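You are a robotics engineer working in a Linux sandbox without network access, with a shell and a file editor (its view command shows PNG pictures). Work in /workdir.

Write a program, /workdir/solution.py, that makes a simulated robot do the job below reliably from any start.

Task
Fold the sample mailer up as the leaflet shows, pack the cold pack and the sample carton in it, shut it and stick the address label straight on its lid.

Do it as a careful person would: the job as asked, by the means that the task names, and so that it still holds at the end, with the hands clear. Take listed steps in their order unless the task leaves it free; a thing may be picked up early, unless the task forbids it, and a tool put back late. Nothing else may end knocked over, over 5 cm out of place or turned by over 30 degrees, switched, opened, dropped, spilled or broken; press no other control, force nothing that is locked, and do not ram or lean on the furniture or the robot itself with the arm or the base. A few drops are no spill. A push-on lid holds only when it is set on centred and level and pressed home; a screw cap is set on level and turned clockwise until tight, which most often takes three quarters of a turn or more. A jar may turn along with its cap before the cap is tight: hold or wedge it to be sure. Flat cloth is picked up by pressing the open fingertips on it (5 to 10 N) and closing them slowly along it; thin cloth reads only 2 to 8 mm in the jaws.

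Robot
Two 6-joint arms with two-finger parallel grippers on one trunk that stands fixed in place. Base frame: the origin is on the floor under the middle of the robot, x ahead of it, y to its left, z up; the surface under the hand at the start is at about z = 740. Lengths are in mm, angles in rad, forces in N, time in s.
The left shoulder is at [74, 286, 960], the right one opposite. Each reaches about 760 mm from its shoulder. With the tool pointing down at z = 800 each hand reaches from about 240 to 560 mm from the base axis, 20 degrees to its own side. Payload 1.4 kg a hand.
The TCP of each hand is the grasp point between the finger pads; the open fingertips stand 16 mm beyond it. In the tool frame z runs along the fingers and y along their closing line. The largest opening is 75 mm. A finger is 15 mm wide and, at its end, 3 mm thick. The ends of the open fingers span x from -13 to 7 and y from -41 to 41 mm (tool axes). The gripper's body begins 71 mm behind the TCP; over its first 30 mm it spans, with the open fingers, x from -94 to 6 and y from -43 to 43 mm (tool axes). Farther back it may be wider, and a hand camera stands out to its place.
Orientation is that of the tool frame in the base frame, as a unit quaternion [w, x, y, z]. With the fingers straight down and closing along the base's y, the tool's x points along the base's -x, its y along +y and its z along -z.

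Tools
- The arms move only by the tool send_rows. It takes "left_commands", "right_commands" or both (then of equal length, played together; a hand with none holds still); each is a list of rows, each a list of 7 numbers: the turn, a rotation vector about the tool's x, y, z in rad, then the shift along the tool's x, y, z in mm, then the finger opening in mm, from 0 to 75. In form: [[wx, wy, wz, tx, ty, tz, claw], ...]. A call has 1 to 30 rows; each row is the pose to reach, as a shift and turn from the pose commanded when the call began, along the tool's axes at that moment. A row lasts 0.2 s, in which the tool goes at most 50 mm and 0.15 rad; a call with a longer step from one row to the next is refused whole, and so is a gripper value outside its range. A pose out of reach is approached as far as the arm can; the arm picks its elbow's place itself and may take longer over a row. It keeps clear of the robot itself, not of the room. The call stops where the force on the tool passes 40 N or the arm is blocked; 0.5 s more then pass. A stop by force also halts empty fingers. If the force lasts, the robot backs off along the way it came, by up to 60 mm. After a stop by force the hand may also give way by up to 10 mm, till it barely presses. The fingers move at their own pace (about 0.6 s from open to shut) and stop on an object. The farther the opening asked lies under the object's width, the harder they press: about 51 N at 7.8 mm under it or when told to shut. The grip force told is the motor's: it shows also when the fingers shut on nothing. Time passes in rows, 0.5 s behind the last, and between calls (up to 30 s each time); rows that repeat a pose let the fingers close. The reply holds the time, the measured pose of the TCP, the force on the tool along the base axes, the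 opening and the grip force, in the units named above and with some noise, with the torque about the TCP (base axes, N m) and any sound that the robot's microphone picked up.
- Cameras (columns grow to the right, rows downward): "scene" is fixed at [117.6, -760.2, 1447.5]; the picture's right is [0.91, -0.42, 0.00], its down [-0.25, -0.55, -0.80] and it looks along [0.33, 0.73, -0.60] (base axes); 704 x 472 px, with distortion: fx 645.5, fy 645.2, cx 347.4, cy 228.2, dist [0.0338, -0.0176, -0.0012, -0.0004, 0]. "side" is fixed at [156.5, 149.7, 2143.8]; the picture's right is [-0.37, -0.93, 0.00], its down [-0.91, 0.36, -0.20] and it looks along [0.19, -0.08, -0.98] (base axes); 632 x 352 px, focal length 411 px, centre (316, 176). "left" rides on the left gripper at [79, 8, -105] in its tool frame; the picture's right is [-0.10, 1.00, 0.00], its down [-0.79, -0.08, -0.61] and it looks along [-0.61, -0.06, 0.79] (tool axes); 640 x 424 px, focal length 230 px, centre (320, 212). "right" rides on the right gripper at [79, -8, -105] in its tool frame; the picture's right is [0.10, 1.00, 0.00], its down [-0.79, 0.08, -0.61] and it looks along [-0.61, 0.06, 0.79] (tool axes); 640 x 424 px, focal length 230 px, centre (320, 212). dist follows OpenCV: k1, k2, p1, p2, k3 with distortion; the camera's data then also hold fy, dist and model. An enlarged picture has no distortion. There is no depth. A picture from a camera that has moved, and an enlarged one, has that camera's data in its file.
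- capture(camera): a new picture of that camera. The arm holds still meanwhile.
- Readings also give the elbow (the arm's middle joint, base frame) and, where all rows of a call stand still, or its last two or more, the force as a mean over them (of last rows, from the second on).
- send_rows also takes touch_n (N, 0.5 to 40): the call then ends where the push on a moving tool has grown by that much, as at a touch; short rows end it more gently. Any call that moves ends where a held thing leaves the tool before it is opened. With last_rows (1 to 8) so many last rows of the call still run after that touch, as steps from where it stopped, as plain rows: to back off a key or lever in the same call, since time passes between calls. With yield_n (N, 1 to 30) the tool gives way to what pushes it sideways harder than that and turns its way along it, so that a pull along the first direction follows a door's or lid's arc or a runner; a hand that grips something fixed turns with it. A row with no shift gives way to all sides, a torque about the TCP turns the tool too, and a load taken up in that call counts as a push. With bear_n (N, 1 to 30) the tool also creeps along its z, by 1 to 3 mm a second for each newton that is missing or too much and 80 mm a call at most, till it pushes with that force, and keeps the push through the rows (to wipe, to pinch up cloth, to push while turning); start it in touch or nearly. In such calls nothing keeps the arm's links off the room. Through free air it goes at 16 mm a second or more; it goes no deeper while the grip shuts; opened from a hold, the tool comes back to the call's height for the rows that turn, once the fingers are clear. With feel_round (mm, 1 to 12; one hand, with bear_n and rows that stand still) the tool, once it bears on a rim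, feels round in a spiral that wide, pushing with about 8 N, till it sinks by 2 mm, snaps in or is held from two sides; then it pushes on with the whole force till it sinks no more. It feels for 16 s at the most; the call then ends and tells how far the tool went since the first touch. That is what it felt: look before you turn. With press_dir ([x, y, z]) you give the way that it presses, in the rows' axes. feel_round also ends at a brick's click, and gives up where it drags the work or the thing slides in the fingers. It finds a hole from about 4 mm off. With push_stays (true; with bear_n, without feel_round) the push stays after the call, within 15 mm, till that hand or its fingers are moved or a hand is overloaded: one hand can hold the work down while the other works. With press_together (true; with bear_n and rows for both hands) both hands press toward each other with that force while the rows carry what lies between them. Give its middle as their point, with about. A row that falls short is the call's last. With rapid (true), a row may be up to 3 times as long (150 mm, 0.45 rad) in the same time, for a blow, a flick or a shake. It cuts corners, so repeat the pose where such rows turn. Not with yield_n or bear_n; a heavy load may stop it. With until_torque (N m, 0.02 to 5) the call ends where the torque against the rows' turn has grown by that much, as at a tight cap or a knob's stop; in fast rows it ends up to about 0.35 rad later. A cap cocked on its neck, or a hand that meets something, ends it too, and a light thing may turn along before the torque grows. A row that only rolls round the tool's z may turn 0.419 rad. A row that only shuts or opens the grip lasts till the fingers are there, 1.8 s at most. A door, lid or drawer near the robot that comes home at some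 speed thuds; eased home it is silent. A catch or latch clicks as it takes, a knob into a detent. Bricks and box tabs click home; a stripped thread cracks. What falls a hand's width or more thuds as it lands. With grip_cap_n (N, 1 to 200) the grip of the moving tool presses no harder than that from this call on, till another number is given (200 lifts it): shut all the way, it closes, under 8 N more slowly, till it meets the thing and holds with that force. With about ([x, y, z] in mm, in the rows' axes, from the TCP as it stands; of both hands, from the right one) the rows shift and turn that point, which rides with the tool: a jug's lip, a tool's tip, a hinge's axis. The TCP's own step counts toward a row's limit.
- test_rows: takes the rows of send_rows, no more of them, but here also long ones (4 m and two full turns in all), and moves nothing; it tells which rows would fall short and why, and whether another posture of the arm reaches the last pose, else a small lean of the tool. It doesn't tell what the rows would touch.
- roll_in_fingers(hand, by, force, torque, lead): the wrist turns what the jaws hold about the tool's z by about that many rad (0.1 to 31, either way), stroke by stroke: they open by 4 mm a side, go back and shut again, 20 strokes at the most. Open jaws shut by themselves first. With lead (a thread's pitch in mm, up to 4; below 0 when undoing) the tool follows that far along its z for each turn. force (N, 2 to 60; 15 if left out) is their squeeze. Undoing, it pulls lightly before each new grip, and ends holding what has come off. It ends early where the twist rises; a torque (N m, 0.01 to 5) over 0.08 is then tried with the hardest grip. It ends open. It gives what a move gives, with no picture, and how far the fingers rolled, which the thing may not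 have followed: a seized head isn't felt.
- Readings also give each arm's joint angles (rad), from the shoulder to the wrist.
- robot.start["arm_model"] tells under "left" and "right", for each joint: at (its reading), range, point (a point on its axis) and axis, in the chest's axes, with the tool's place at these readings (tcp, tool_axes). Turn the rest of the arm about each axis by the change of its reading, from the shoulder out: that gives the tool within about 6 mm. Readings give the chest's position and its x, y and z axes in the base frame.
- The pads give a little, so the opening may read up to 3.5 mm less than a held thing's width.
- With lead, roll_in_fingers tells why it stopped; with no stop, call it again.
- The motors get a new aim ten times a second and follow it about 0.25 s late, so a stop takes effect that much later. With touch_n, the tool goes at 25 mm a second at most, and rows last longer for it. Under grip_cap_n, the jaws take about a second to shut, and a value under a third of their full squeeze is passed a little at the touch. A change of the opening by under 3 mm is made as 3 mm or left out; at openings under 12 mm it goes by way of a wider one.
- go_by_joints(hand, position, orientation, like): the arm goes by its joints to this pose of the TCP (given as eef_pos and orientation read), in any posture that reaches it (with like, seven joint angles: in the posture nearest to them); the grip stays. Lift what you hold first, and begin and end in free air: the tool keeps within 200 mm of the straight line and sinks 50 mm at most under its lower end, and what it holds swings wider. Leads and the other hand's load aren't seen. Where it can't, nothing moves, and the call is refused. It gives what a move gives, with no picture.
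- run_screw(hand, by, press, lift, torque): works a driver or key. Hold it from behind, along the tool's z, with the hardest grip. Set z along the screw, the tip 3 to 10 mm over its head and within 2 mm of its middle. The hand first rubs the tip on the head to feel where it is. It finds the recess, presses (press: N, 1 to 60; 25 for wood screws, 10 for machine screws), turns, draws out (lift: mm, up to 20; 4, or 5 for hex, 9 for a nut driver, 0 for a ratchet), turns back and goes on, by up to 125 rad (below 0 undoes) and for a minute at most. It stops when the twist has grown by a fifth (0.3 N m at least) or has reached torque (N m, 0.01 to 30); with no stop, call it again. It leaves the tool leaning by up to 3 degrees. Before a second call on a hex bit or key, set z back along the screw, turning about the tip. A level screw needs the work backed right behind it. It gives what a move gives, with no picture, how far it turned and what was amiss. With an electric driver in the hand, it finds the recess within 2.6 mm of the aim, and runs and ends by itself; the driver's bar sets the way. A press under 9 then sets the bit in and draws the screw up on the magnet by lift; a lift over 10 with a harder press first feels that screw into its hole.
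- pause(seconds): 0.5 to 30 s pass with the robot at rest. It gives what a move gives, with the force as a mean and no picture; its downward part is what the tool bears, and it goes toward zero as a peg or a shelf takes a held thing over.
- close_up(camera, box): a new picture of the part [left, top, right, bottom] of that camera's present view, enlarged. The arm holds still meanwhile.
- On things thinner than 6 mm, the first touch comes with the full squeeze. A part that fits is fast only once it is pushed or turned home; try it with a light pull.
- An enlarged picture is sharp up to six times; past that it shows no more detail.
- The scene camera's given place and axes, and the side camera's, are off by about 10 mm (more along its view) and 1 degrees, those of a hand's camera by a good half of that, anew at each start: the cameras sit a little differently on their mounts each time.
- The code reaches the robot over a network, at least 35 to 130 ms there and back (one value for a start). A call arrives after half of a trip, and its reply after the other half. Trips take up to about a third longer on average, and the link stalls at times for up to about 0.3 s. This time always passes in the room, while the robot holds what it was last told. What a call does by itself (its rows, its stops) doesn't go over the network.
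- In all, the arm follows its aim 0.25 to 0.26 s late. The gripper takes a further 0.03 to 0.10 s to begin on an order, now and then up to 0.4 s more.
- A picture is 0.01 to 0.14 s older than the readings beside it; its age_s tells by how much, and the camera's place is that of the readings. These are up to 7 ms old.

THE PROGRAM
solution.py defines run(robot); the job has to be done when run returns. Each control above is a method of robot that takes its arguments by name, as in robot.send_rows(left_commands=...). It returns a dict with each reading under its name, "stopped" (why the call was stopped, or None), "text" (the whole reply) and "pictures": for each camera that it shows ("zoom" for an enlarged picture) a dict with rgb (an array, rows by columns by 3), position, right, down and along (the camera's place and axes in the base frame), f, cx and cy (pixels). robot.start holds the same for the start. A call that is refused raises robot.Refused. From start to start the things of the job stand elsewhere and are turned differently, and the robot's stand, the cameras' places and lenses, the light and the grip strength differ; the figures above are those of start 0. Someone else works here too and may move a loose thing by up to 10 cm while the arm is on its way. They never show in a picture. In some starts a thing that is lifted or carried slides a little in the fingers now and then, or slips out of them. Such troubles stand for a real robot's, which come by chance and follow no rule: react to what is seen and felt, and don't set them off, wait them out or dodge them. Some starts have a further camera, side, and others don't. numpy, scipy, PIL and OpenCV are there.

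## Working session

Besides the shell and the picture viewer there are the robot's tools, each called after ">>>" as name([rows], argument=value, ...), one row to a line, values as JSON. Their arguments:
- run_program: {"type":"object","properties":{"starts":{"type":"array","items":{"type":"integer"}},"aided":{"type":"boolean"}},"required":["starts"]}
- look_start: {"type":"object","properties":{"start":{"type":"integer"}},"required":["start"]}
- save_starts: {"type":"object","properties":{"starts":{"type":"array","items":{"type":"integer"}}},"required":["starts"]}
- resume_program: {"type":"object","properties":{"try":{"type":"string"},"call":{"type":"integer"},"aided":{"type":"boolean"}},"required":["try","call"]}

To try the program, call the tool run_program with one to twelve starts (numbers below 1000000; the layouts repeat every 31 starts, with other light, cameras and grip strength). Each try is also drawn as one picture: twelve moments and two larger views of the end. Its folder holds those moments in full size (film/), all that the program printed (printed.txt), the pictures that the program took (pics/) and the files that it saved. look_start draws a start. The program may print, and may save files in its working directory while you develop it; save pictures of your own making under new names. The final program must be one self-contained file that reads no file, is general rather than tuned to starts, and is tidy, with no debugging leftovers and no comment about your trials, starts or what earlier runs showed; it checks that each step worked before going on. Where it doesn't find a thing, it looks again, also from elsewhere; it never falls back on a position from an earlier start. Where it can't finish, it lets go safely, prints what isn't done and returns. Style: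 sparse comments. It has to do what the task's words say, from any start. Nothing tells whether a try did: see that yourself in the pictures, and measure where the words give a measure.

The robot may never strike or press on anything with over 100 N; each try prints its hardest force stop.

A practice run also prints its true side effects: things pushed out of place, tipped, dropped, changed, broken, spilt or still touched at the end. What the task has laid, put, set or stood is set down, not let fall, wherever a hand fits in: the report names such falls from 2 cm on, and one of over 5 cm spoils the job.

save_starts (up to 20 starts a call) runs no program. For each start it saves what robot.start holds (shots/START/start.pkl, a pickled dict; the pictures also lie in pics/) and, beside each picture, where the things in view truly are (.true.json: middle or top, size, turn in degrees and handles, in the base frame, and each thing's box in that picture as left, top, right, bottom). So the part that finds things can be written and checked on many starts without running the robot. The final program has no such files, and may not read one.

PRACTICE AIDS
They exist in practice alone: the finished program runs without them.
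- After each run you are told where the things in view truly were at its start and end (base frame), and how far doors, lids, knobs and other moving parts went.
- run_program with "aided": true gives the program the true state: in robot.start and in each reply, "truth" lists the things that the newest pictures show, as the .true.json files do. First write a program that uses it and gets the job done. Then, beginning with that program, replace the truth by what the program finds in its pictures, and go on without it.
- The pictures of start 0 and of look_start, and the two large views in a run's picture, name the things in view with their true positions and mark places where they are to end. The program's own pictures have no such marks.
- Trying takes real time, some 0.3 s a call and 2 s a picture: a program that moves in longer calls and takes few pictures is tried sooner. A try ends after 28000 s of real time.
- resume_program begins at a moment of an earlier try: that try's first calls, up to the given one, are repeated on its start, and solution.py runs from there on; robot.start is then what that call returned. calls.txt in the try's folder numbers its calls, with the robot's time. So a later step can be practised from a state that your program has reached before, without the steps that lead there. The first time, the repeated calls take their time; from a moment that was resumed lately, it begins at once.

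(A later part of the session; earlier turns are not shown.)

```bash
cd /workdir; cat src/e_box.py src/g_bench.py; cat dev/common.py dev/harness.py
```

```text
# ---------------------------------------------------------------- the mailer

def mirrored(points, s):
    return np.array([(s * x, y) for x, y in points], float)


def whole(half):
    return np.array(half + [(-x, y) for x, y in half[::-1]], float)


EAR = [(85, 62), (136, 62), (140.4, 65.8), (140.4, 103.5), (115.1, 117.4), (85, 119.4)]
WING = [(76.7, 123.5), (86, 125.3), (94, 128.7), (104, 135.7), (114.2, 146.2), (123.8, 159.3), (131.8, 172.4),
        (131.8, 210.2), (76.7, 230)]
INNER = [(158.1, -56), (220.1, -52.8), (220.1, 52.8), (158.1, 56)]

# Each panel: its parent, a point of its crease, the way from the crease into it, its outline. All as they lie flat.
PANELS = {
    "floor": (None, (0, 0), (1, 0), rectangle(-88.2, 88.2, -59, 59)),
    "front": ("floor", (0, -59), (0, -1), whole([(86.3, -59), (86.3, -121.3)] + HALF[4:0:-1])),
    "back": ("floor", (0, 59), (0, 1), rectangle(-86.3, 86.3, 59, 122.2)),
    "lid": ("back", (0, 122.2), (0, 1), rectangle(-78, 78, 122.2, 236.8)),
    "tuck": ("lid", (0, 236.8), (0, 1), whole([(73, 236.8)] + HALF[-5:])),
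}
for hand_name, sign in (("left", -1), ("right", 1)):
    PANELS.update({
        hand_name + " front ear": ("front", (85 * sign, 0), (sign, 0), mirrored(EAR, sign) * (1, -1)),
        hand_name + " back ear": ("back", (85 * sign, 0), (sign, 0), mirrored(EAR, sign)),
        hand_name + " outer": ("floor", (88.2 * sign, 0), (sign, 0), mirrored(rectangle(88.2, 151.4, -60.3, 60.3), sign)),
        hand_name + " top": (hand_name + " outer", (151.4 * sign, 0), (sign, 0), mirrored(rectangle(151.4, 158.1, -56, 56), sign)),
        hand_name + " inner": (hand_name + " top", (158.1 * sign, 0), (sign, 0), mirrored(INNER, sign)),
        hand_name + " wing": ("lid", (76.7 * sign, 0), (sign, 0), mirrored(WING, sign)),
    })


def frame(panel, angles):
    """Where a panel's flat coordinates go, in the mailer's frame, with the creases at these angles."""
    parent, (x, y), (dx, dy), _ = PANELS[panel]
    if parent is None:
        return np.eye(4)
    R, P = rot(np.radians(angles.get(panel, 0)) * vec(dy, -dx, 0)), vec(x, y, CARD / 2)
    return frame(parent, angles) @ pose(R, P - R @ P)


def spot(panel, angles, x, y, z=CARD / 2):
    return tf(frame(panel, angles), (x, y, z))


def tool(point, heading=90.0, tilt=0.0, roll=0.0, lean=0.0):
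    """A tip pose in the mailer's frame, for the left hand.

    The fingers tilt so that they point toward heading, and lean to its left. With no roll the jaws close across that
    heading and the camera is underneath; roll turns the hand counterclockwise as seen from above.
    """
    return pose(rz(heading) @ ry(-tilt) @ rx(lean) @ rz(roll) @ DOWN, point)


def for_hand(hand, T):
    """The left hand's pose, or its mirror image for the right hand."""
    return T if hand == "left" else np.diag([-1.0, 1, 1, 1]) @ T @ np.diag([1.0, -1, 1, 1])


def hull(gap):
    """Points on the hand, in the tip frame."""
    points = [(x, s * (gap / 2 + thick), -d) for d in range(0, 88, 8) for s in (-1, 1) for thick in (0, 3 + 0.2 * d)
              for x in np.linspace(7, -13 - 0.75 * max(0, d - 25), 2 + d // 25)]
    points += [(x, y, z) for x in np.linspace(-94, 6, 5) for y in np.linspace(-52, 52, 5) for z in (-87, -117)]
    points += [(35 * np.cos(a) - 44, 35 * np.sin(a), z) for a in np.arange(8) * np.pi / 4 for z in range(-130, -231, -25)]
    points += [(x, 0, -125) for x in (20, 40)] + [(79 + x, y, z - 121) for x in (-16, 16) for y in (-20, 20) for z in (-16, 12)]
    return np.array(points, float)


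# ---------------------------------------------------------------- working on the mailer

UP = vec(0, 0, 1)
# N mm a degree that the creases take while they spring.
STIFF = {"front": 5.5, "back": 5.5, "lid": 4.7, "tuck": 4.4, "ear": 1.7, "outer": 3.5, "top": 3.5, "inner": 3.5, "wing": 3.2}
FINGER = np.array([(x, s * (3 + 0.2 * d), -d) for d in range(0, 50, 2) for s in (-1, 1) for x in (7, 0, -8 - 0.2 * d)], float)


def other(hand):
    return HANDS[hand == "left"]


def raised(T, height):
    return shift(0, 0, height) @ T


def backed(T, distance):
    return T @ shift(0, 0, -distance)


def against(panel, angles, x, y, *attitude):
    """The pose in which the shut fingers touch the panel's outer face at this place."""
    T = tool(spot(panel, angles, x, y, 0), *attitude)
    F = frame(panel, angles)
    points, outline = tf(inv(F) @ T, FINGER), PANELS[panel][3].astype(np.float32)
    depth = max([z for x, y, z in points if cv2.pointPolygonTest(outline, (x, y), False) >= 0], default=0)
    return shift(*(-depth * F[:3, 2])) @ T


class Bench:
    """Moves given in the mailer's frame for the left hand; the right hand makes their mirror image."""

    def __init__(self, rig, M):
        self.rig, self.M, self.angles = rig, M, {}

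    def moment(self, panel, angle):
        return STIFF[panel.split()[-1]] * max(0, min(angle - self.angles.get(panel, 0), 0.443 * angle + 5))

    def bent(self, panel, angle):
        """Notes the set that a crease keeps after being bent this far."""
        self.angles[panel] = max(self.angles.get(panel, 0), 0.557 * (angle - 9))

    def axes(self, hand):
        return self.M[:3, :3] * (SIDE[hand], 1, 1)

    def do(self, free=False, brace=None, options=None, **paths):
        return self.rig.follow(free, brace, options=options or {}, **{hand: [
            (None if T is None else self.M @ for_hand(hand, T), step, self.axes(hand) @ force, claw, hold)
            for T, step, force, claw, hold in legs] for hand, legs in paths.items()})

    def tip(self, hand):
        return for_hand(hand, inv(self.M) @ self.rig.tip(hand))

    def goal(self, hand):
        return for_hand(hand, inv(self.M) @ self.rig.arms[hand].goal)

    def press(self, T, force=20):
        """Legs that set the shut fingers down at T and bear on it."""
        return [to(raised(T, 12), 20, claw=0), to(T, 4), to(force=-force / 2 * UP), to(force=-force * UP, hold=1)]

    def ease(self, hand):
        """Legs that take the push off."""
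        return [to(force=self.axes(hand).T @ self.rig.arms[hand].force * 0.4), to()]

    def sweep(self, hand, stages, extra=(0, 0, 0), step=5, braced=True):
        """Follows stages of (pose, panel axes, push in those axes), adding what the push falls short."""
        for stage in stages:
            self.do(brace=other(hand) if braced else None, **{hand: [to(T, step, R @ np.add(push, extra)) for T, R, push in stage]})
            _, R, push = stage[-1]
            short = R.T @ self.axes(hand).T @ self.rig.arms[hand].shortfall()
            trace(self, hand, R, np.add(push, extra))
            extra = np.clip(extra + 0.8 * short, (-2, -2, -0.6 * push[2]), (2, 2, 2 + 0.6 * push[2]))
        return extra
def about(point,R): return shift(*point)@pose(R)@shift(*-vec(*point))
def hinged(y,k): return about((0,y,0),rx(k))
def hold(b,hand,H,force):
    g=b.goal(hand)
    if g[2,3]<30: b.do(**{hand:b.ease(hand)+[to(raised(g,25),12)]})
    b.do(free=True,**{hand:[to(raised(H,45),0,claw=0)]});b.do(**{hand:b.press(H,force)})
def lift_ear(b,hand,wall,end=36):
    ear='left %s ear'%wall;y=84*(1 if wall=='back' else -1)
    P=lambda k,out=0,up=0:raised(tool(spot(ear,{ear:k},-140.4-out,y,0),0,8,90),up)
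    F=lambda k:6*frame(ear,{ear:k})[:3,0];D=-2.5*UP
    b.do(free=True,**{hand:[to(P(0,16,90),0,claw=0),to(P(0,16,15),20),to(P(0,16,-1),5),to(force=D)]})
    b.do(brace=other(hand),**{hand:[to(P(0,2,-1),4,D+(2.5,0,0)),to(force=D+(4.5,0,0)),to(force=F(0)+D/2,hold=1),to(force=F(0))]+[to(P(k,2),3,F(k)) for k in np.linspace(9,end,4)]})
    wh(b,hand,'walk '+ang(b.rig,*NAMES))
    b.do(brace=other(hand),**{hand:[to(P(end,8),8),to(P(end,22),10),to(P(end/2,28),20)]});print('  rest',ang(b.rig,*NAMES))
def sweep_back(b,end=158):
    rig=b.rig;A=lambda k:{'back':k};Rk=lambda k:frame('back',A(k))[:3,:3]
    def W(k,py,e,t=0):
        f=(b.moment('back',k)+35*np.cos(np.radians(k))+16*max(0,k-136))/(py-59)
        return (against('back' if py<122 else 'lid',A(k),-55,py,5,90-e,90),Rk(k),(0,-t*f,f))
    S=lambda px,z:tool((px,122,z),5,63,90)
    b.do(free=True,left=[to(S(-175,30),20,claw=0),to(S(-150,4),10),to(S(-115,4),8)])
    b.do(left=[to(S(-85,4),6,(1,0,.3)),to(S(-60,7),5,(1.5,0,1))]);wh(b,'left',ang(rig,*NAMES))
    e=b.sweep('left',[[W(35,122,26)],[W(45,122,25),W(55,122,25,.1)],[W(68,120,25,.2),W(80,120,25,.3)],[W(92,118,25,.3),W(104,116,25,.3)],[W(114,114,25,.4),W(124,114,27,.4)],[W(129,114,28,.5)]]);wh(b,'right');clear(b,{'back':136,'front':35})
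    H=b.goal('right')
    b.do(right=[to(force=(0,0,-8)),to(),to(raised(H,8),8),to(tool((-130,-35,14),18,52,-60),25),to(tool((-200,-40,50),40,40,-60),25),to(tool((-220,-20,120),70,20,-40),30)])
    e=b.sweep('left',[[W(k,114,el,t)] for k,el,t in((138,31,.6),(146,34,.5),(end-4,36,.4),(end,37,.35),(end,37,.35))],e,braced=False);pk(b,'flat')
    b.bent('back',end)
    b.do(left=[to(T,10,R@F) for T,R,F in[W(k,114,el,t) for k,el,t in((142,33,.4),(125,28,.35),(108,25,.3),(92,25,0))]]+[to(W(65,114,25)[0],10),to(shift(-120,0,0)@W(65,114,25)[0],20),to(shift(-140,0,80)@W(65,114,25)[0],30,hold=2)])
def take_front(b,hand):
    k=b.angles['front'];P=tool((-52,-59,26),0,36,0);Q=lambda k:hinged(-59,90-k)@P
    A=pose(Q(68)[:3,:3],spot('front',{'front':k},-52,-59-29,CARD));A=A@shift(0,18*np.sign(-A[1,1]),0)
    b.do(free=True,**{hand:[to(backed(A,80),0,claw=38),to(backed(A,40),15),to(A,8)]})
    b.do(**{hand:[to(Q(68),4,(0,0,-4),claw=0,hold=4),to(Q(91),4,(0,0,-6),hold=2)]});relocate(b,'up')
def centre(b,hand,goal):
    rig=b.rig;T=for_hand(hand,inv(b.M)@goal@inv(b.M)@pose(rig.arms[hand].goal[:3,:3],rig.tip(hand)[:3,3]))
    b.do(**{hand:[to(force=(0,0,-1)),to(T,6,(0,0,-1)),to(force=(0,0,-12),hold=1)]});b.M=goal;relocate(b,'centred');wh(b,hand)
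def fold_ear(b,hand,wall,end=168):
    ear='left %s ear'%wall;s=1 if wall=='back' else -1
    walls={w:b.angles[w] for w in('front','back')}
    def W(k):
        A={**walls,ear:k};att=(np.interp(k,(0,90,165),(0,30,45)),55,75) if s>0 else (np.interp(k,(0,90,165),(-10,15,6)),45,85)
        y=np.interp(k,(90,140),(72,66)) if s>0 else -76
        return against(ear,A,-127,y,*att),frame(ear,A)[:3,:3],(0.2*b.moment('ear',k)/42,0,b.moment('ear',k)/42)
    T=W(-22+min(0,b.angles.get(ear,0)))[0]
    b.do(free=True,**{hand:[to(raised(backed(T,60),30),0,claw=0),to(backed(T,40),20),to(T,10)]})
    b.sweep(hand,[[W(0),W(20),W(40)],[W(60),W(80),W(100)],[W(120),W(140)],[W(155),W(end)]],step=8);pk(b,wall+'ear',(-60,0,40),110);clear(b,{**walls,ear:end},skip=(ear,))
    b.do(brace=other(hand),**{hand:[to(W(k)[0],12,W(k)[1]@W(k)[2]*f) for k,f in((145,.4),(120,.2),(95,0),(70,0))]+[to(raised(backed(W(70)[0],50),30),20)]})
def tip_side(b,hand,end=45):
    """the holder presses the far side wall against the table"""
    G=b.goal(hand);R=lambda k:about((88.2,0,0),ry(k))@G
    b.do(**{hand:[to(force=(0,0,-4))]+[to(R(k),12,(0,0,-3)) for k in(end/2,end)]+[to(force=(0,0,-3),hold=1),to(R(end/2),12,(0,0,-3)),to(G,12,(0,0,-3)),to(force=(0,0,-12),hold=1)]})
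def roll_in(b,hand,y=-12,lean=16):
    def W(t1,t2,tilt,gap,s=25,pull=0.0):
        A={'left outer':t1,'left top':t2/2,'left inner':t2/2};F=frame('left inner',A)
        T=against('left inner',A,-158.1-s,y,0,tilt,90,lean) if t1+t2<190 else tool(spot('left inner',A,-158.1-s,y,0),0,tilt,90,lean)
        d=T[:3,1]*np.sign(T[0,1]);f=max(b.moment('top',t2/2)/(s+3),b.moment('outer',t1)/(s+3+63*max(0,np.cos(np.radians(t2))))*(t2<30))
        return shift(*(-gap/2*d))@T,F[:3,:3],(-pull*f,0,f)
    k=b.angles['left outer'];T=tool((-205,y,8),0,45,90,lean)
    b.do(free=True,**{hand:[to(shift(-50,0,50)@T,0,claw=0),to(shift(-25,0,0)@T,12),to(T,8)]})
    b.sweep(hand,[[W(35,6,45,0,40),W(50,14,45,0,30)],[W(65,24,44,0),W(80,40,40,0)]],step=8)
    T,R,F=W(80,40,40,44);b.do(**{hand:[to(between(b.goal(hand),T,(i+1)/4),8,R@F,claw=11*(i+1)) for i in range(4)]})
    b.sweep(hand,[[W(88,62,34,44,pull=.2),W(90,90,26,44,pull=.3)],[W(90,110,20,44,28,pull=.2),W(90,128,14,44,32)]],step=7)
    checkpoint('down',b.rig.robot,(b.rig,b))
    E=tool((-84.8,y,26),0,0,90,lean)
    b.do(options={'grip_cap_n':10},**{hand:[to(between(b.goal(hand),E,.5),3,(0,0,-3),claw=26),to(E,3,(0,0,-4),claw=0,hold=8)]});wh(b,hand,ang(b.rig,*NAMES))
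    b.do(**{hand:[to(force=(0,0,-10),hold=4)]});wh(b,hand,ang(b.rig,*NAMES))
    b.do(options={'grip_cap_n':25},**{hand:[to(force=(0,0,-14),hold=6)]});wh(b,hand,ang(b.rig,*NAMES))
    b.do(options={'grip_cap_n':200},**{hand:[to(force=(0,0,-6)),to(),to(claw=30,hold=2),to(backed(E,70),15)]});pk(b,'done',(-80,0,50),110)

# ---- development harness
import pickle,base64,zlib,time,sys
np.set_printoptions(precision=1,suppress=True,linewidth=200)
class Counted:
    def __init__(s,robot,n=0): s._r=robot;s.n=n;s.start=robot.start;s.Refused=robot.Refused;s.truth={};s.log=[];s.last=None
    def __getattr__(s,k):
        def f(**a):
            s.n+=1;r=getattr(s._r,k)(**a)
            if r.get('pictures'):
                s.last={t['name'].replace('sample mailer ',''):t for t in r.get('truth') or []};s.truth.update(s.last)
            x=[l for l in r['text'].split('\n') if not l.startswith(('left_','right_','chest','t:','left joints','right joints','stopped','stops so far')) and 'f, cx and cy' not in l and l]
            if x and k in('send_rows','pause','go_by_joints'): print('  [%d]'%s.n,x)
            return r
        return f
class Pk(pickle.Pickler):
    def persistent_id(s,o):
        if isinstance(o,Counted): return 'robot'
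        if isinstance(o,type) and o.__name__ in globals() and globals()[o.__name__] is o: return 'cls:'+o.__name__
def checkpoint(name,robot,state):
    with open(f'ck_{name}.pkl','wb') as f: Pk(f).dump((robot.n,state))
    print('CK',name,robot.n,'%.0fs'%(time.time()-T0))
def restore(robot):
    import io
    R=Counted(robot)
    class U(pickle.Unpickler):
        def persistent_load(s,p): return R if p=='robot' else globals()[p[4:]]
    R.n,state=U(io.BytesIO(zlib.decompress(base64.b64decode(STATE)))).load()
    return R,state
T0=time.time()
SHORT={'front wall':'FW','back wall':'BW','left front ear':'LFE','right front ear':'RFE','left back ear':'LBE','right back ear':'RBE','left outer wall':'LO','left wall top':'LT','left inner wall':'LI','right outer wall':'RO','right wall top':'RT','right inner wall':'RI','lid':'LID','left lid wing':'LW','right lid wing':'RW','tuck flap':'TK'}
def tell(robot,tag=''):
    t=robot.last or {};m=t.get('sample mailer')
    print(tag,(m['centre'],m['yaw'],m['tilt']) if m else '',' '.join(f"{v}={t[k]['now']:.0f}" for k,v in SHORT.items() if k in t))
VIEWS=[]
def keep(view,tag):
    cv2.imwrite(f'v{len(VIEWS):02d}_{tag}.jpg',view.rgb[:,:,::-1],[1,95]);VIEWS.append(tag)
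def peek(rig,X,tag,size=170,cam='scene'):
    v=rig.fixed[cam];u=v.project(X);r=size*v.focal[0]/np.linalg.norm(v.pose[:3,3]-X);h,w=v.rgb.shape[:2]
    z=rig.look(cam,[int(max(0,u[0]-r*w/h)),int(max(0,u[1]-r)),int(min(w,u[0]+r*w/h)),int(min(h,u[1]+r))]);keep(z,tag);tell(rig.robot,tag);return z
def where(rig,M,h,tag=''):
    a=rig.arms[h];print(' ',tag,h,'goal',tf(inv(M),a.goal[:3,3]),'is',tf(inv(M),a.true()[:3,3]),'F',M[:3,:3].T@rig.reply[h+'_wrist_force'],'gap',a.gap)
def tipcam(rig,h,tag,r=40):
    c=View.pixels(type('V',(),dict(focal=vec(230.1,230.1),centre=vec(320,212),dist=None))(),tf(inv(rig.arms[h].mount),(0,0,0)))
    z=rig.look(h,[int(c[0]-1.5*r),int(c[1]-r),int(c[0]+1.5*r),int(c[1]+r)]);keep(z,tag);tell(rig.robot,tag);return z
def ang(rig,*names):
    inv_={v:k for k,v in SHORT.items()};t=truth_now(rig,need=[inv_[n] for n in names])
    return ' '.join(f"{n}={t[inv_[n]]['now']:.0f}" if inv_[n] in t else n+'=?' for n in names)
def trueM(robot):
    m=robot.truth['sample mailer'];return flat(*m['centre'][:2],m['yaw'])
NAMES=[]
def trace(b,h,R,F):
    g,t=b.goal(h),b.tip(h)
    print('  at',g[:3,3].round(),'lag',(R.T@(g-t)[:3,3]).round(),'F',F,ang(b.rig,*NAMES) if NAMES else '')
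def pk(b,tag,P=(0,0,50),size=150,cam='scene'): return peek(b.rig,tf(b.M,P),tag,size,cam)
def wh(b,h,tag=''): print(' ',tag,h,'goal',b.goal(h)[:3,3],'is',b.tip(h)[:3,3],'F',b.axes(h).T@b.rig.reply[h+'_wrist_force'],'gap',b.rig.arms[h].gap)
def clear(b,angles,skip=(),tag=''):
    if not globals().get('DRY'): return
    out=[]
    for h in HANDS:
        H=hull(b.rig.arms[h].claw);P=tf(inv(b.M)@b.rig.arms[h].goal,H[H[:,2]<-28]);ds={}
        for p in PANELS:
            if p in skip: continue
            Q=tf(inv(frame(p,angles)),P);poly=PANELS[p][3].astype(np.float32)
            ds[p]=np.hypot([max(0,-cv2.pointPolygonTest(poly,(x,y),True)) for x,y,_ in Q],Q[:,2]-CARD/2).min()
        out+=[h[0]+': '+' '.join(f'{p}={ds[p]:.0f}' for p in sorted(ds,key=ds.get)[:2])]
    sys.stdout.write(f'clear {tag} {out}\n')
LONG={'front wall':'front','back wall':'back','lid':'lid','tuck flap':'tuck'}
for _h in HANDS: LONG.update({_h+' front ear':_h+' front ear',_h+' back ear':_h+' back ear',_h+' outer wall':_h+' outer',_h+' wall top':_h+' top',_h+' inner wall':_h+' inner',_h+' lid wing':_h+' wing'})
def truth_now(rig,need=('sample mailer','back wall')):
    t={}
    for c in ('side','scene'):
        if c in rig.fixed: rig.look(c);t.update(rig.robot.last)
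        if all(n in t for n in need): return t
    for n in need:
        if n not in t and n in rig.robot.truth or n in('back wall','lid') and n not in t:
            m=rig.robot.truth.get(n) or rig.robot.truth['sample mailer'];v=rig.fixed['scene'];u=v.project(vec(*m['centre'])+(0 if n in rig.robot.truth else vec(70,0,40)))
            rig.look('scene',[int(u[0]-15),int(u[1]-10),int(u[0]+15),int(u[1]+10)]);t.update(rig.robot.last)
    return t
def true_state(t):
    A={LONG[k]:v['now'] for k,v in t.items() if k in LONG};m=t['sample mailer'];M=flat(*m['centre'][:2],m['yaw'])
    P=[vec(0,0,0)];Q=[vec(*m['centre'])]
    for k,v in t.items():
        p=LONG.get(k,'')
        if p.endswith('outer'): P.append(vec(PANELS[p][1][0],0,0));Q.append(v['pivot'])
        if p in('front','back'): P.append(vec(0,PANELS[p][1][1],0));Q.append(v['pivot'])
        if p.endswith('inner') and p.replace('inner','outer') in A and p.replace('inner','top') in A: P.append(spot(p,A,PANELS[p][1][0],0));Q.append(v['pivot'])
    P,Q=np.array(P,float),np.array(Q,float)
    x=least_squares(lambda x:np.r_[(tf(flat(*x),P)-Q)[:,:2].ravel(),wrap(x[2]-m['yaw'])],[*m['centre'][:2],m['yaw']]).x
    return flat(*x),A
def anchor(b):
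    if globals().get('DRY'): b.off=np.eye(4);return
    b.off=b.M@inv(true_state(truth_now(b.rig))[0]);print('offset',b.off[:2,3],yaw_of(b.off))
def relocate(b,tag=''):
    if globals().get('DRY'): return
    M,A=true_state(truth_now(b.rig));old=b.M;b.M=b.off@M;b.angles.update(A);D=inv(old)@b.M
    print('reloc',tag,D[:2,3],'%.1f'%yaw_of(D),' '.join(f'{SHORT[k]}={A[v]:.0f}' for k,v in LONG.items() if v in A and abs(A[v])>1.5))
```

```bash
cd /workdir; cat src/c_vis.py src/d_cal.py src/f_room.py
```

```text
# ---------------------------------------------------------------- pictures

class View:
    """A picture with its camera; a hand's camera stands where the arm's calibration puts it."""

    def __init__(self, picture, name, arm=None):
        self.name, self.rgb = name, picture["rgb"]
        self.focal = vec(picture["f"], picture.get("fy", picture["f"]))
        self.centre = vec(picture["cx"], picture["cy"]) - 0.5
        self.dist = picture.get("dist")
        U, _, V = np.linalg.svd(np.stack([picture[k] for k in ("right", "down", "along")], 1))
        self.pose = pose(U @ V, picture["position"])
        if arm:
            self.q = inverse(name, self.pose @ inv(camera_mount(name)))
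            self.sense, self.gap = arm.sense.copy(), arm.gap
            self.tip = arm.true(self.q)
            self.pose = self.tip @ arm.mount

    def pixels(self, X):
        """Pixels of points given in the camera's frame."""
        p = X[..., :2] / np.maximum(X[..., 2:], 1e-3)
        if self.dist is not None:
            k1, k2, p1, p2, k3 = self.dist
            x, y = p[..., 0], p[..., 1]
            r = np.minimum(x * x + y * y, 1.5)
            g = 1 + r * (k1 + r * (k2 + r * k3))
            p = np.stack([x * g + 2 * p1 * x * y + p2 * (r + 2 * x * x), y * g + p1 * (r + 2 * y * y) + 2 * p2 * x * y], -1)
        return p * self.focal + self.centre

    def project(self, X):
        return self.pixels(tf(inv(self.pose), X))

    def inside(self, uv, border=0):
        h, w = self.rgb.shape[:2]
        return (uv[..., 0] > border) & (uv[..., 0] < w - 1 - border) & (uv[..., 1] > border) & (uv[..., 1] < h - 1 - border)

    def card(self):
        r, g, b = np.moveaxis(cv2.GaussianBlur(self.rgb.astype(np.float32), (0, 0), 0.8), -1, 0)
        return ((r - b > 0.3 * r) & (r > 30) & (g > b) & (r > g)).astype(np.float32)


def sample(image, uv):
    m = np.clip(uv, -1e4, 1e4).reshape(len(uv), -1, 2).astype(np.float32)
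    return cv2.remap(image, m[..., 0], m[..., 1], cv2.INTER_LINEAR).reshape(uv.shape[:-1] + image.shape[2:])


def rectangle(x0, x1, y0, y1):
    return np.array([(x0, y0), (x0, y1), (x1, y1), (x1, y0)], float)


# The mailer's frame: origin under the middle of its floor, x to the right, y toward the lid.
HALF = [(0, -110.4), (4.2, -111.2), (7.8, -113.5), (10.2, -117.1), (11, -121.3), (86.3, -121.3), (86.3, -119.4),
        (115.1, -117.4), (140.4, -103.5), (140.4, -65.8), (138, -62), (141, -60.3), (152.8, -60.3), (152.8, -56),
        (220.1, -52.8), (220.1, -43), (222, -41), (222, -20), (220.1, -18.5), (220.1, 18.5), (222, 20), (222, 41),
        (220.1, 43), (220.1, 52.8), (152.8, 56), (152.8, 60.3), (141, 60.3), (138, 62), (140.4, 65.8),
        (140.4, 103.5), (115.1, 117.4), (86.3, 119.4), (86.3, 121.8), (82, 123.5), (86, 125.3), (94, 128.7),
        (104, 135.7), (114.2, 146.2), (123.8, 159.3), (131.8, 172.4), (131.8, 210.2), (78.4, 229.6), (78.3, 235.6),
        (73, 236.3), (73.1, 269), (71.5, 278.3), (66.8, 285.5), (59.3, 290.8), (51, 292.6)]
OUTLINE = np.array(HALF + [(-x, y) for x, y in HALF[:0:-1]])
SLOTS = [rectangle(x, x + 4.8, y, y + 24.7) for x in (79.7, -84.5) for y in (18.5, -43.2)]


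def edge_points(polygons, step=4.0, shortest=6.0):
    """Points along the polygons' sides, each with its side's direction."""
    points, directions = [], []
    for polygon in polygons:
        for a, b in zip(polygon, np.roll(polygon, -1, 0)):
            length = np.linalg.norm(b - a)
            if length >= shortest:
                n = max(1, int((length - 3) / step))
                for s in (np.arange(n) + 0.5) / n:
                    points.append(a + (b - a) * (1.5 + s * (length - 3)) / length)
                    directions.append((b - a) / length)
    return np.array(points), np.array(directions)


def table_grid(x0, x1, y0, y1, cell, z):
    x, y = np.meshgrid(np.arange(x0, x1, cell), np.arange(y0, y1, cell))
    return np.stack([x, y, np.full(x.shape, z)], -1)


def search_blank(views, near=None):
    """The flat blank's rough pose from the card's colour, and the share of it that was seen."""
    cell, half = 5.0, 64
    grid = table_grid(-150, 1100, -650, 750, cell, TABLE + CARD)
    seen = np.max([sample(v.card(), v.project(grid)) for v in views], 0)
    best = (-1, None)
    for yaw in range(0, 360, 3) if near is None else yaw_of(near) + np.arange(-30, 31, 3):
        shape = np.zeros((2 * half + 1,) * 2, np.float32)
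        cv2.fillPoly(shape, [np.round(OUTLINE @ rz(yaw)[:2, :2].T / cell + half).astype(np.int32)], 1)
        rim = cv2.dilate(shape, np.ones((9, 9), np.uint8)) - shape
        scores = cv2.matchTemplate(seen, (shape - rim) / shape.sum(), cv2.TM_CCORR)
        if near is not None:
            scores -= np.linalg.norm(grid[half:-half, half:-half, :2] - near[:2, 3], axis=-1) > 130
        _, score, _, (i, j) = cv2.minMaxLoc(scores)
        if score > best[0]:
            best = (score, flat(*grid[j + half, i + half, :2], yaw))
    return best[1], best[0]


def fit_blank(view, M, reaches=(30, 20, 12, 8, 5, 3, 3)):
    """Fits the flat blank's edges: its pose in the camera's frame, the fit's weight matrix, the edges matched."""
    P, D = edge_points([OUTLINE] + SLOTS)
    P, N, D = np.c_[P, np.full(len(P), CARD)], np.c_[D[:, 1], -D[:, 0], 0 * D[:, 0]], np.c_[D, 0 * D[:, 0]]
    rgb = view.rgb.astype(np.float32)
    red, tint = cv2.GaussianBlur(rgb[..., 0], (0, 0), 0.7), cv2.GaussianBlur(rgb[..., 0] - rgb[..., 2], (0, 0), 1)
    CM, rows = inv(view.pose) @ M, np.arange(len(P))
    for reach in reaches:
        u = view.pixels(tf(CM, P))
        n = (view.pixels(tf(CM, P + D)) - u) @ [[0, -1], [1, 0]]
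        n *= (np.sign(np.sum(n * (view.pixels(tf(CM, P + N)) - u), 1)) / (np.linalg.norm(n, axis=1) + 1e-9))[:, None]
        s = np.arange(-reach - 3, reach + 3.01, 0.5)
        a, c = (sample(image, u[:, None] + n[:, None] * s[:, None]) for image in (red, tint))
        drop = (a[:, 4:-8] - a[:, 8:-4]) * (c[:, :-12] > 0.22 * a[:, :-12])
        s = s[6:-6]
        k = np.argmax(drop * (1 - 0.3 * abs(s) / reach), 1)
        ok = view.inside(u, 4) & (drop[rows, k] > np.maximum(10, 0.2 * a[rows, k])) & (k > 0) & (k < len(s) - 1)
        if ok.sum() < 30:
            return CM, None, 0
        k = np.clip(k, 1, len(s) - 2)
        before, peak, after = drop[rows, k - 1], drop[rows, k], drop[rows, k + 1]
        found = u + n * (s[k] + 0.25 * np.clip((before - after) / np.minimum(before - 2 * peak + after, -1e-3), -2, 2))[:, None]
        for _ in range(5):
            def misses(v):
                return np.sum((view.pixels(tf(CM @ twist(v), P[ok])) - found[ok]) * n[ok], 1)
            r = misses(np.zeros(6))
            J = np.stack([(misses(e * 1e-4) - r) / 1e-4 for e in np.eye(6)], 1)
            w = 1 / (1 + (6 * r / reach) ** 2) ** 2
            A = J.T @ (J * w[:, None])
            CM = CM @ twist(-np.linalg.solve(A + np.diag([100] * 3 + [1e-3] * 3) * reach, J.T @ (w * r)))
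    return CM, A, int(np.sum(abs(r) < 0.8))


def find_blank(view, near):
    """The flat blank in a hand's picture: its pose in the camera's frame and that fit's weights, else None."""
    fits = [fit_blank(view, search_blank([view], near)[0]), fit_blank(view, near, (12, 8, 5, 3, 3))]
    CM, A, matched = max(fits, key=lambda fit: fit[2])
    return (CM, A) if matched >= 110 else None


def levelled(T):
    middle = tf(T, (0, 40, 0))
    return flat(*middle[:2], yaw_of(T)) @ shift(0, -40, 0)


def finger_ends(gap):
    return np.array([(5.5, s * (gap / 2 + 1.6), -0.8) for s in (-1, 1)])


def find_finger_ends(view, mount):
    """The pixels of the two open fingers' ends where they stand out against card, else None."""
    found, card = [], view.card()
    for u, v in np.round(view.pixels(tf(inv(mount), finger_ends(view.gap)))).astype(int):
        window = np.s_[v - 24:v + 24, u - 22:u + 22]
        red = cv2.resize(view.rgb[window][..., 0], None, fx=6, fy=6, interpolation=cv2.INTER_CUBIC)
        bright = np.median(red[np.kron(card[window], np.ones((6, 6))) > 0]) if card[window].mean() > 0.55 else 0
        _, labels, stats, _ = cv2.connectedComponentsWithStats((red < (bright + np.percentile(red, 3)) / 2).astype(np.uint8))
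        reaching = [k for k in range(1, len(stats)) if stats[k, 1] + stats[k, 3] == len(red) and stats[k, 3] > 40]
        if len(reaching) != 1 or stats[reaching[0], 1] < 18:
            return None
        top = stats[reaching[0], 1]
        if not 6 < np.sum(labels[top + 9] == reaching[0]) < 32:
            return None
        column = np.nonzero(labels[top + 6] == reaching[0])[0].mean()
        found.append(((column + 0.5) / 6 - 0.5 + u - 22, top / 6 - 0.5 + v - 24))
    return np.array(found)


# ---------------------------------------------------------------- calibration

def aimed(point, yaw=0.0, pitch=0.0, lean=0.0):
    """A tip pose: fingers down, leant outward by pitch and leftward by lean, then turned by yaw."""
    return pose(rz(yaw) @ ry(-pitch) @ rx(lean) @ DOWN, point)


def park(hand):
    return aimed((230, 470 * SIDE[hand], 940), 35 * SIDE[hand])


class Survey:
    """Calibrates both arms and their cameras on the flat blank, wherever it has lain."""

    def __init__(self, rig):
        self.rig, self.places, self.sights = rig, [], []
        self.unknowns = {hand: np.zeros(18) for hand in HANDS}

    def moved(self, M):
        self.places.append(vec(M[0, 3], M[1, 3], yaw_of(M)))

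    def blank(self):
        return flat(*self.places[-1])

    def add(self, view):
        found = find_blank(view, self.blank())
        if found is None:
            return False
        CM, A = found
        spread = 0.3 * np.linalg.inv(A) + np.diag([0.0012 ** 2] * 3 + [0.4 ** 2] * 3)
        ends = find_finger_ends(view, self.rig.arms[view.name].mount) if view.gap > 15 else None
        view.rgb = None
        self.sights.append((view, len(self.places) - 1, CM, np.linalg.cholesky(np.linalg.inv(spread)).T, ends))
        return True

    def apply(self, x):
        for k, hand in enumerate(HANDS):
            arm, u = self.rig.arms[hand], x[18 * k:18 * k + 18]
            self.unknowns[hand] = u
            arm.offsets, arm.mount = u[:6], camera_mount(hand) @ twist(u[6:12])
            arm.base = shift(*shoulder(hand)) @ twist(u[12:]) @ shift(*-shoulder(hand))
        self.places = list(x[36:].reshape(-1, 3))

    def solve(self):
        scale = np.tile([0.012, 0.012, 0.012, 0.025, 0.025, 0.025] + [0.008] * 3 + [4] * 3 + [0.005] * 3 + [4] * 3, 2)
        bent = [FLEX * gravity(v.name, v.q) - LASH * v.sense for v, *_ in self.sights]

        def misses(x):
            self.apply(x)
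            out = [x[:36] / scale]
            for (view, place, CM, weight, ends), give in zip(self.sights, bent):
                arm = self.rig.arms[view.name]
                camera = arm.base @ forward(view.name, view.q + arm.offsets + give) @ arm.mount
                E = inv(camera @ CM) @ flat(*self.places[place])
                out.append(weight @ np.r_[cv2.Rodrigues(E[:3, :3])[0].ravel(), E[:3, 3]])
                if ends is not None:
                    out.append((view.pixels(tf(inv(arm.mount), finger_ends(view.gap))) - ends).ravel() / 0.6)
            return np.concatenate(out)

        x = np.concatenate([self.unknowns[hand] for hand in HANDS] + self.places)
        fit = least_squares(misses, x, loss="soft_l1", f_scale=2, x_scale=np.r_[scale, np.ones(len(x) - 36)], max_nfev=15)
        self.apply(fit.x)
        for arm in self.rig.arms.values():
            arm.goal = arm.true(arm.aim)
        return np.sqrt(np.mean(fit.fun[36:] ** 2))

    def tour(self, hand, count):
        """Takes pictures of the blank from postures that differ as much as they can."""
        rig, rng = self.rig, np.random.default_rng(len(self.sights))
        centre = tf(self.blank(), (0, 50, 0))
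        poses = []
        for _ in range(1500):
            point = centre + vec(rng.uniform(-170, 70), rng.uniform(-150, 150), rng.uniform(70, 130))
            T = aimed(point, rng.uniform(-90, 90) - 35 * SIDE[hand], rng.uniform(-15, 50), rng.uniform(-35, 35))
            C = T @ camera_mount(hand)
            gaze = unit(C[:3, 2] - 0.25 * C[:3, 1])
            hit = C[:3, 3] + gaze * (TABLE - C[2, 3]) / gaze[2]
            corners = tf(T, [(-94, -60, -87), (-94, 60, -87), (95, 0, -125), (0, 0, 0)])
            if (gaze[2] < -0.65 and np.linalg.norm(hit - centre) < 90 and corners[:3, 2].min() > 850
                    and 190 < corners[:, 0].min() and corners[:, 0].max() < 580 and margin(hand, T) > 0.2
                    and corners[:, 1].min() > -170):
                poses.append(T)
        seen = [view.q for view, *_ in self.sights if view.name == hand] or [rig.arms[hand].q]
        for _ in range(count):
            poses.sort(key=lambda T: -min(np.linalg.norm(inverse(hand, T) - q) for q in seen))
            T = next((T for T in poses if min(margin(hand, P) for P in line(rig.arms[hand].goal, T, 40)) > 0.05), None)
            if T is None:
                break
            rig.follow(free=True, **{hand: [to(T, 40, claw=60, hold=2)]})
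            seen.append(rig.arms[hand].q)
            self.add(rig.look(hand))



# ---------------------------------------------------------------- the room

class Block:
    """An upright box on the table: its pose, its half sizes, its height."""

    def __init__(self, place, half, height):
        self.place, self.half, self.height = place, vec(*half), height

    def beside(self, P):
        """Level distances of points from it, negative inside."""
        d = abs((P[..., :2] - self.place[:2, 3]) @ self.place[:2, :2]) - self.half
        return np.linalg.norm(np.maximum(d, 0), axis=-1) + np.minimum(d.max(-1), 0)

    def distance(self, P):
        level, above = self.beside(P), P[..., 2] - TABLE - self.height
        return np.where(above > 0, np.hypot(np.maximum(level, 0), above), np.maximum(level, above))


class Room:
    """What the hands and the blank have to keep clear of."""

    def __init__(self):
        self.blocks = {}
        self.edge = vec(0, 0)

    def inland(self, P):
        return P[..., 0] - np.polyval(self.edge, P[..., 1])

    def clearance(self, T, gap=0, but=()):
        P = tf(T, hull(gap))
        beam = np.hypot(np.maximum(P[:, 0] - 165, 0), np.maximum(abs(P[:, 2] - 835) - 25, 0)).min() - 8
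        return min([beam] + [block.distance(P).min() for name, block in self.blocks.items() if name not in but])

    def ease(self, hand, poses, gap=0, but=()):
        """At least 1 where the joints and the hand have ample room in all these poses, under 0 where they have none."""
        joints = min(margin(hand, T) for T in poses)
        return (joints - 0.05) / 0.3 if joints < 0.05 else min((joints - 0.05) / 0.3, min(self.clearance(T, gap, but) for T in poses) / 25)


# ---------------------------------------------------------------- pushing the flat blank

CENTRE, SPREAD = vec(0, 58), 150.0
# Seats for a fingertip in the outline: the place, the open side, how far off it a push may point.
SEATS = [((0, -117), -90, 55), ((0, 298), 90, 10)] + [
    ((s * x, y), 90 + s * (side - 90), cone) for s in (-1, 1) for (x, y), side, cone in (
        ((147, -66), -45, 55), ((147, 66), 45, 55), ((103, 126), 20, 80), ((80, 238), 35, 45), ((200, -60), -90, 10),
        ((200, 60), 90, 10), ((226, 0), 0, 10), ((79, 262), 0, 10), ((138, 192), 0, 10), ((70, -127), -90, 10))]
RIM = edge_points([OUTLINE], 22, 4)[0]


def carried(states, points):
    """Points of the blank for states (x, y, yaw in rad)."""
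    c, s = np.cos(states[..., 2:]), np.sin(states[..., 2:])
    return np.stack([states[..., :1] + c * points[..., 0] - s * points[..., 1],
                     states[..., 1:2] + s * points[..., 0] + c * points[..., 1]], -1)


def strokes():
    """Every push: its seat, the seat's open side, and the blank's path in its own frame."""
    seats, sides, paths = [], [], []
    for point, side, cone in SEATS:
        for off in np.linspace(-cone, cone, 3 + 2 * int(cone / 20)):
            f, r = rz(side + 180 + off)[:2, 0], np.subtract(point, CENTRE)
            w = (r[0] * f[1] - r[1] * f[0]) / SPREAD ** 2 + 1e-7
            pole = CENTRE + vec(-f[1], f[0]) / w
            speed = abs(w) * np.linalg.norm(point - pole)
            for length in (10, 20, 35, 60, 100, 160, 240)[:7 if cone > 10 else 5]:
                a = np.linspace(0, 1, 7) * length * w / speed
                turned = carried(np.c_[0 * a, 0 * a, a], pole[None])[:, 0]
                seats.append(point), sides.append(rz(side)[:2, 0]), paths.append(np.c_[pole - turned, a])
    return np.array(seats, float), np.array(sides), np.array(paths)


def plan_strokes(room, M, goal, depth=5, width=30):
    """First strokes of the best ways found to push the blank from M to goal, the best one first."""
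    seats, sides, paths = strokes()
    target = vec(*tf(goal, (*CENTRE, 0))[:2], np.radians(yaw_of(goal)))

    def crowding(states):
        rim = carried(states, RIM)
        total = np.maximum(0, 55 - room.inland(carried(states, CENTRE[None])[..., 0, :])) / 10
        for block in room.blocks.values():
            total = total + np.maximum(0, 14 - block.beside(rim).min(-1)) / (10 if block.height > 40 else 25)
        return total

    def remainder(states):
        away = np.linalg.norm(carried(states, CENTRE[None])[..., 0, :] - target[:2], axis=-1)
        off = np.hypot(away, 150 * wrap(states[..., 2] - target[2], 2 * np.pi))
        return off / 60 + 1.5 * np.clip((off - 6) / 10, 0, 1)

    states, spent, first = vec(*M[:2, 3], np.radians(yaw_of(M)))[None], np.zeros(1), None
    best = np.full(len(paths), np.inf)
    for _ in range(depth):
        ways = np.concatenate([carried(states[:, None], paths[None, ..., :2]), (states[:, None, None, 2] + paths[..., 2])[..., None]], -1)
        tips = np.concatenate([carried(ways[:, :, 0], (seats + 24 * sides)[None, :, None]),
                               carried(ways[:, :, ::2], seats[None, :, None, None])[..., 0, :]], 2)
        reach = np.min([np.maximum(abs(np.linalg.norm(tips - shoulder(h)[:2], axis=-1) - 380).max(-1), 110) for h in HANDS], 0)
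        fit = (reach < 190) & (room.inland(tips).min(-1) > 14) & (tips[..., 0].min(-1) > 228)
        for block in room.blocks.values():
            fit &= block.beside(tips).min(-1) > (50 if block.height > 40 else 24)
        node, stroke = np.nonzero(fit)
        ends = ways[node, stroke, -1]
        cost = spent[node] + 0.6 + (reach[node, stroke] - 110) / 200
        kept = np.argsort(cost + remainder(ends))[:25 * width]
        node, stroke, ends, cost = node[kept], stroke[kept], ends[kept], cost[kept]
        cost += np.maximum(0, crowding(ways[node, stroke, 2::2]).max(-1) - 0.9 * crowding(states)[node])
        origin = stroke if first is None else first[node]
        np.minimum.at(best, origin, cost + remainder(ends))
        order = np.argsort(cost + remainder(ends))
        cells = np.round(ends[order] / (25, 25, 0.15))
        kept = order[np.sort(np.unique(cells, axis=0, return_index=True)[1])[:width]]
        states, spent, first = ends[kept], cost[kept], origin[kept]
    return [(seats[k], sides[k], paths[k]) for k in np.argsort(best)[:12] if np.isfinite(best[k])]


def reaching(hand, point, roll):
    """A tip pose at a point near the table, leaning outward as far as its distance asks."""
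    d = point[:2] - shoulder(hand)[:2]
    return tool(point, np.degrees(np.arctan2(d[1], d[0])), np.clip((np.linalg.norm(d) - 370) / 5, 0, 42), roll)


def stroke_poses(room, M, seat, side, path):
    """The hand that suits a stroke best and its poses: above, down, seated, along. None if neither can."""
    points = [(*(seat + 24 * side), 70), (*(seat + 24 * side), -1)] + [(*p, -1) for p in carried(path, seat[None])[:, 0]]
    options = []
    for hand in HANDS:
        for roll in range(-90, 91, 30):
            poses = [reaching(hand, p, roll) @ shift(3 * abs(roll) / 90, 0, 0) for p in tf(M, points)]
            if inverse(hand, poses[1]) is not None:
                options.append((min(room.ease(hand, poses), 1) - abs(roll) / 900 - np.linalg.norm(poses[4][:3, 3] - shoulder(hand)) / 2000, hand, poses))
    return max((o for o in options if o[0] > -0.15), key=lambda o: o[0], default=(0, None, None))[1:]


def overlook(room, hand, point, height=130):
    """A pose from which the hand's camera sees the point well."""
    d = point[:2] - shoulder(hand)[:2]
    options = []
    for pitch in range(0, 46, 9):
        for turn in (0, -25, 25, -50, 50):
            T = tool((0, 0, 0), np.degrees(np.arctan2(d[1], d[0])) + turn, pitch)
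            C = T @ camera_mount(hand)
            gaze = C[:3, 2] - 0.25 * C[:3, 1]
            T[:3, 3] = point + vec(0, 0, height) - (C[:3, 3] - gaze * (height + C[2, 3]) / gaze[2]) * (1, 1, 0)
            options.append((min(room.ease(hand, [T], 60), 1) - pitch / 150 - abs(turn) / 200, T))
    return max(options, key=lambda o: o[0])[1]
```

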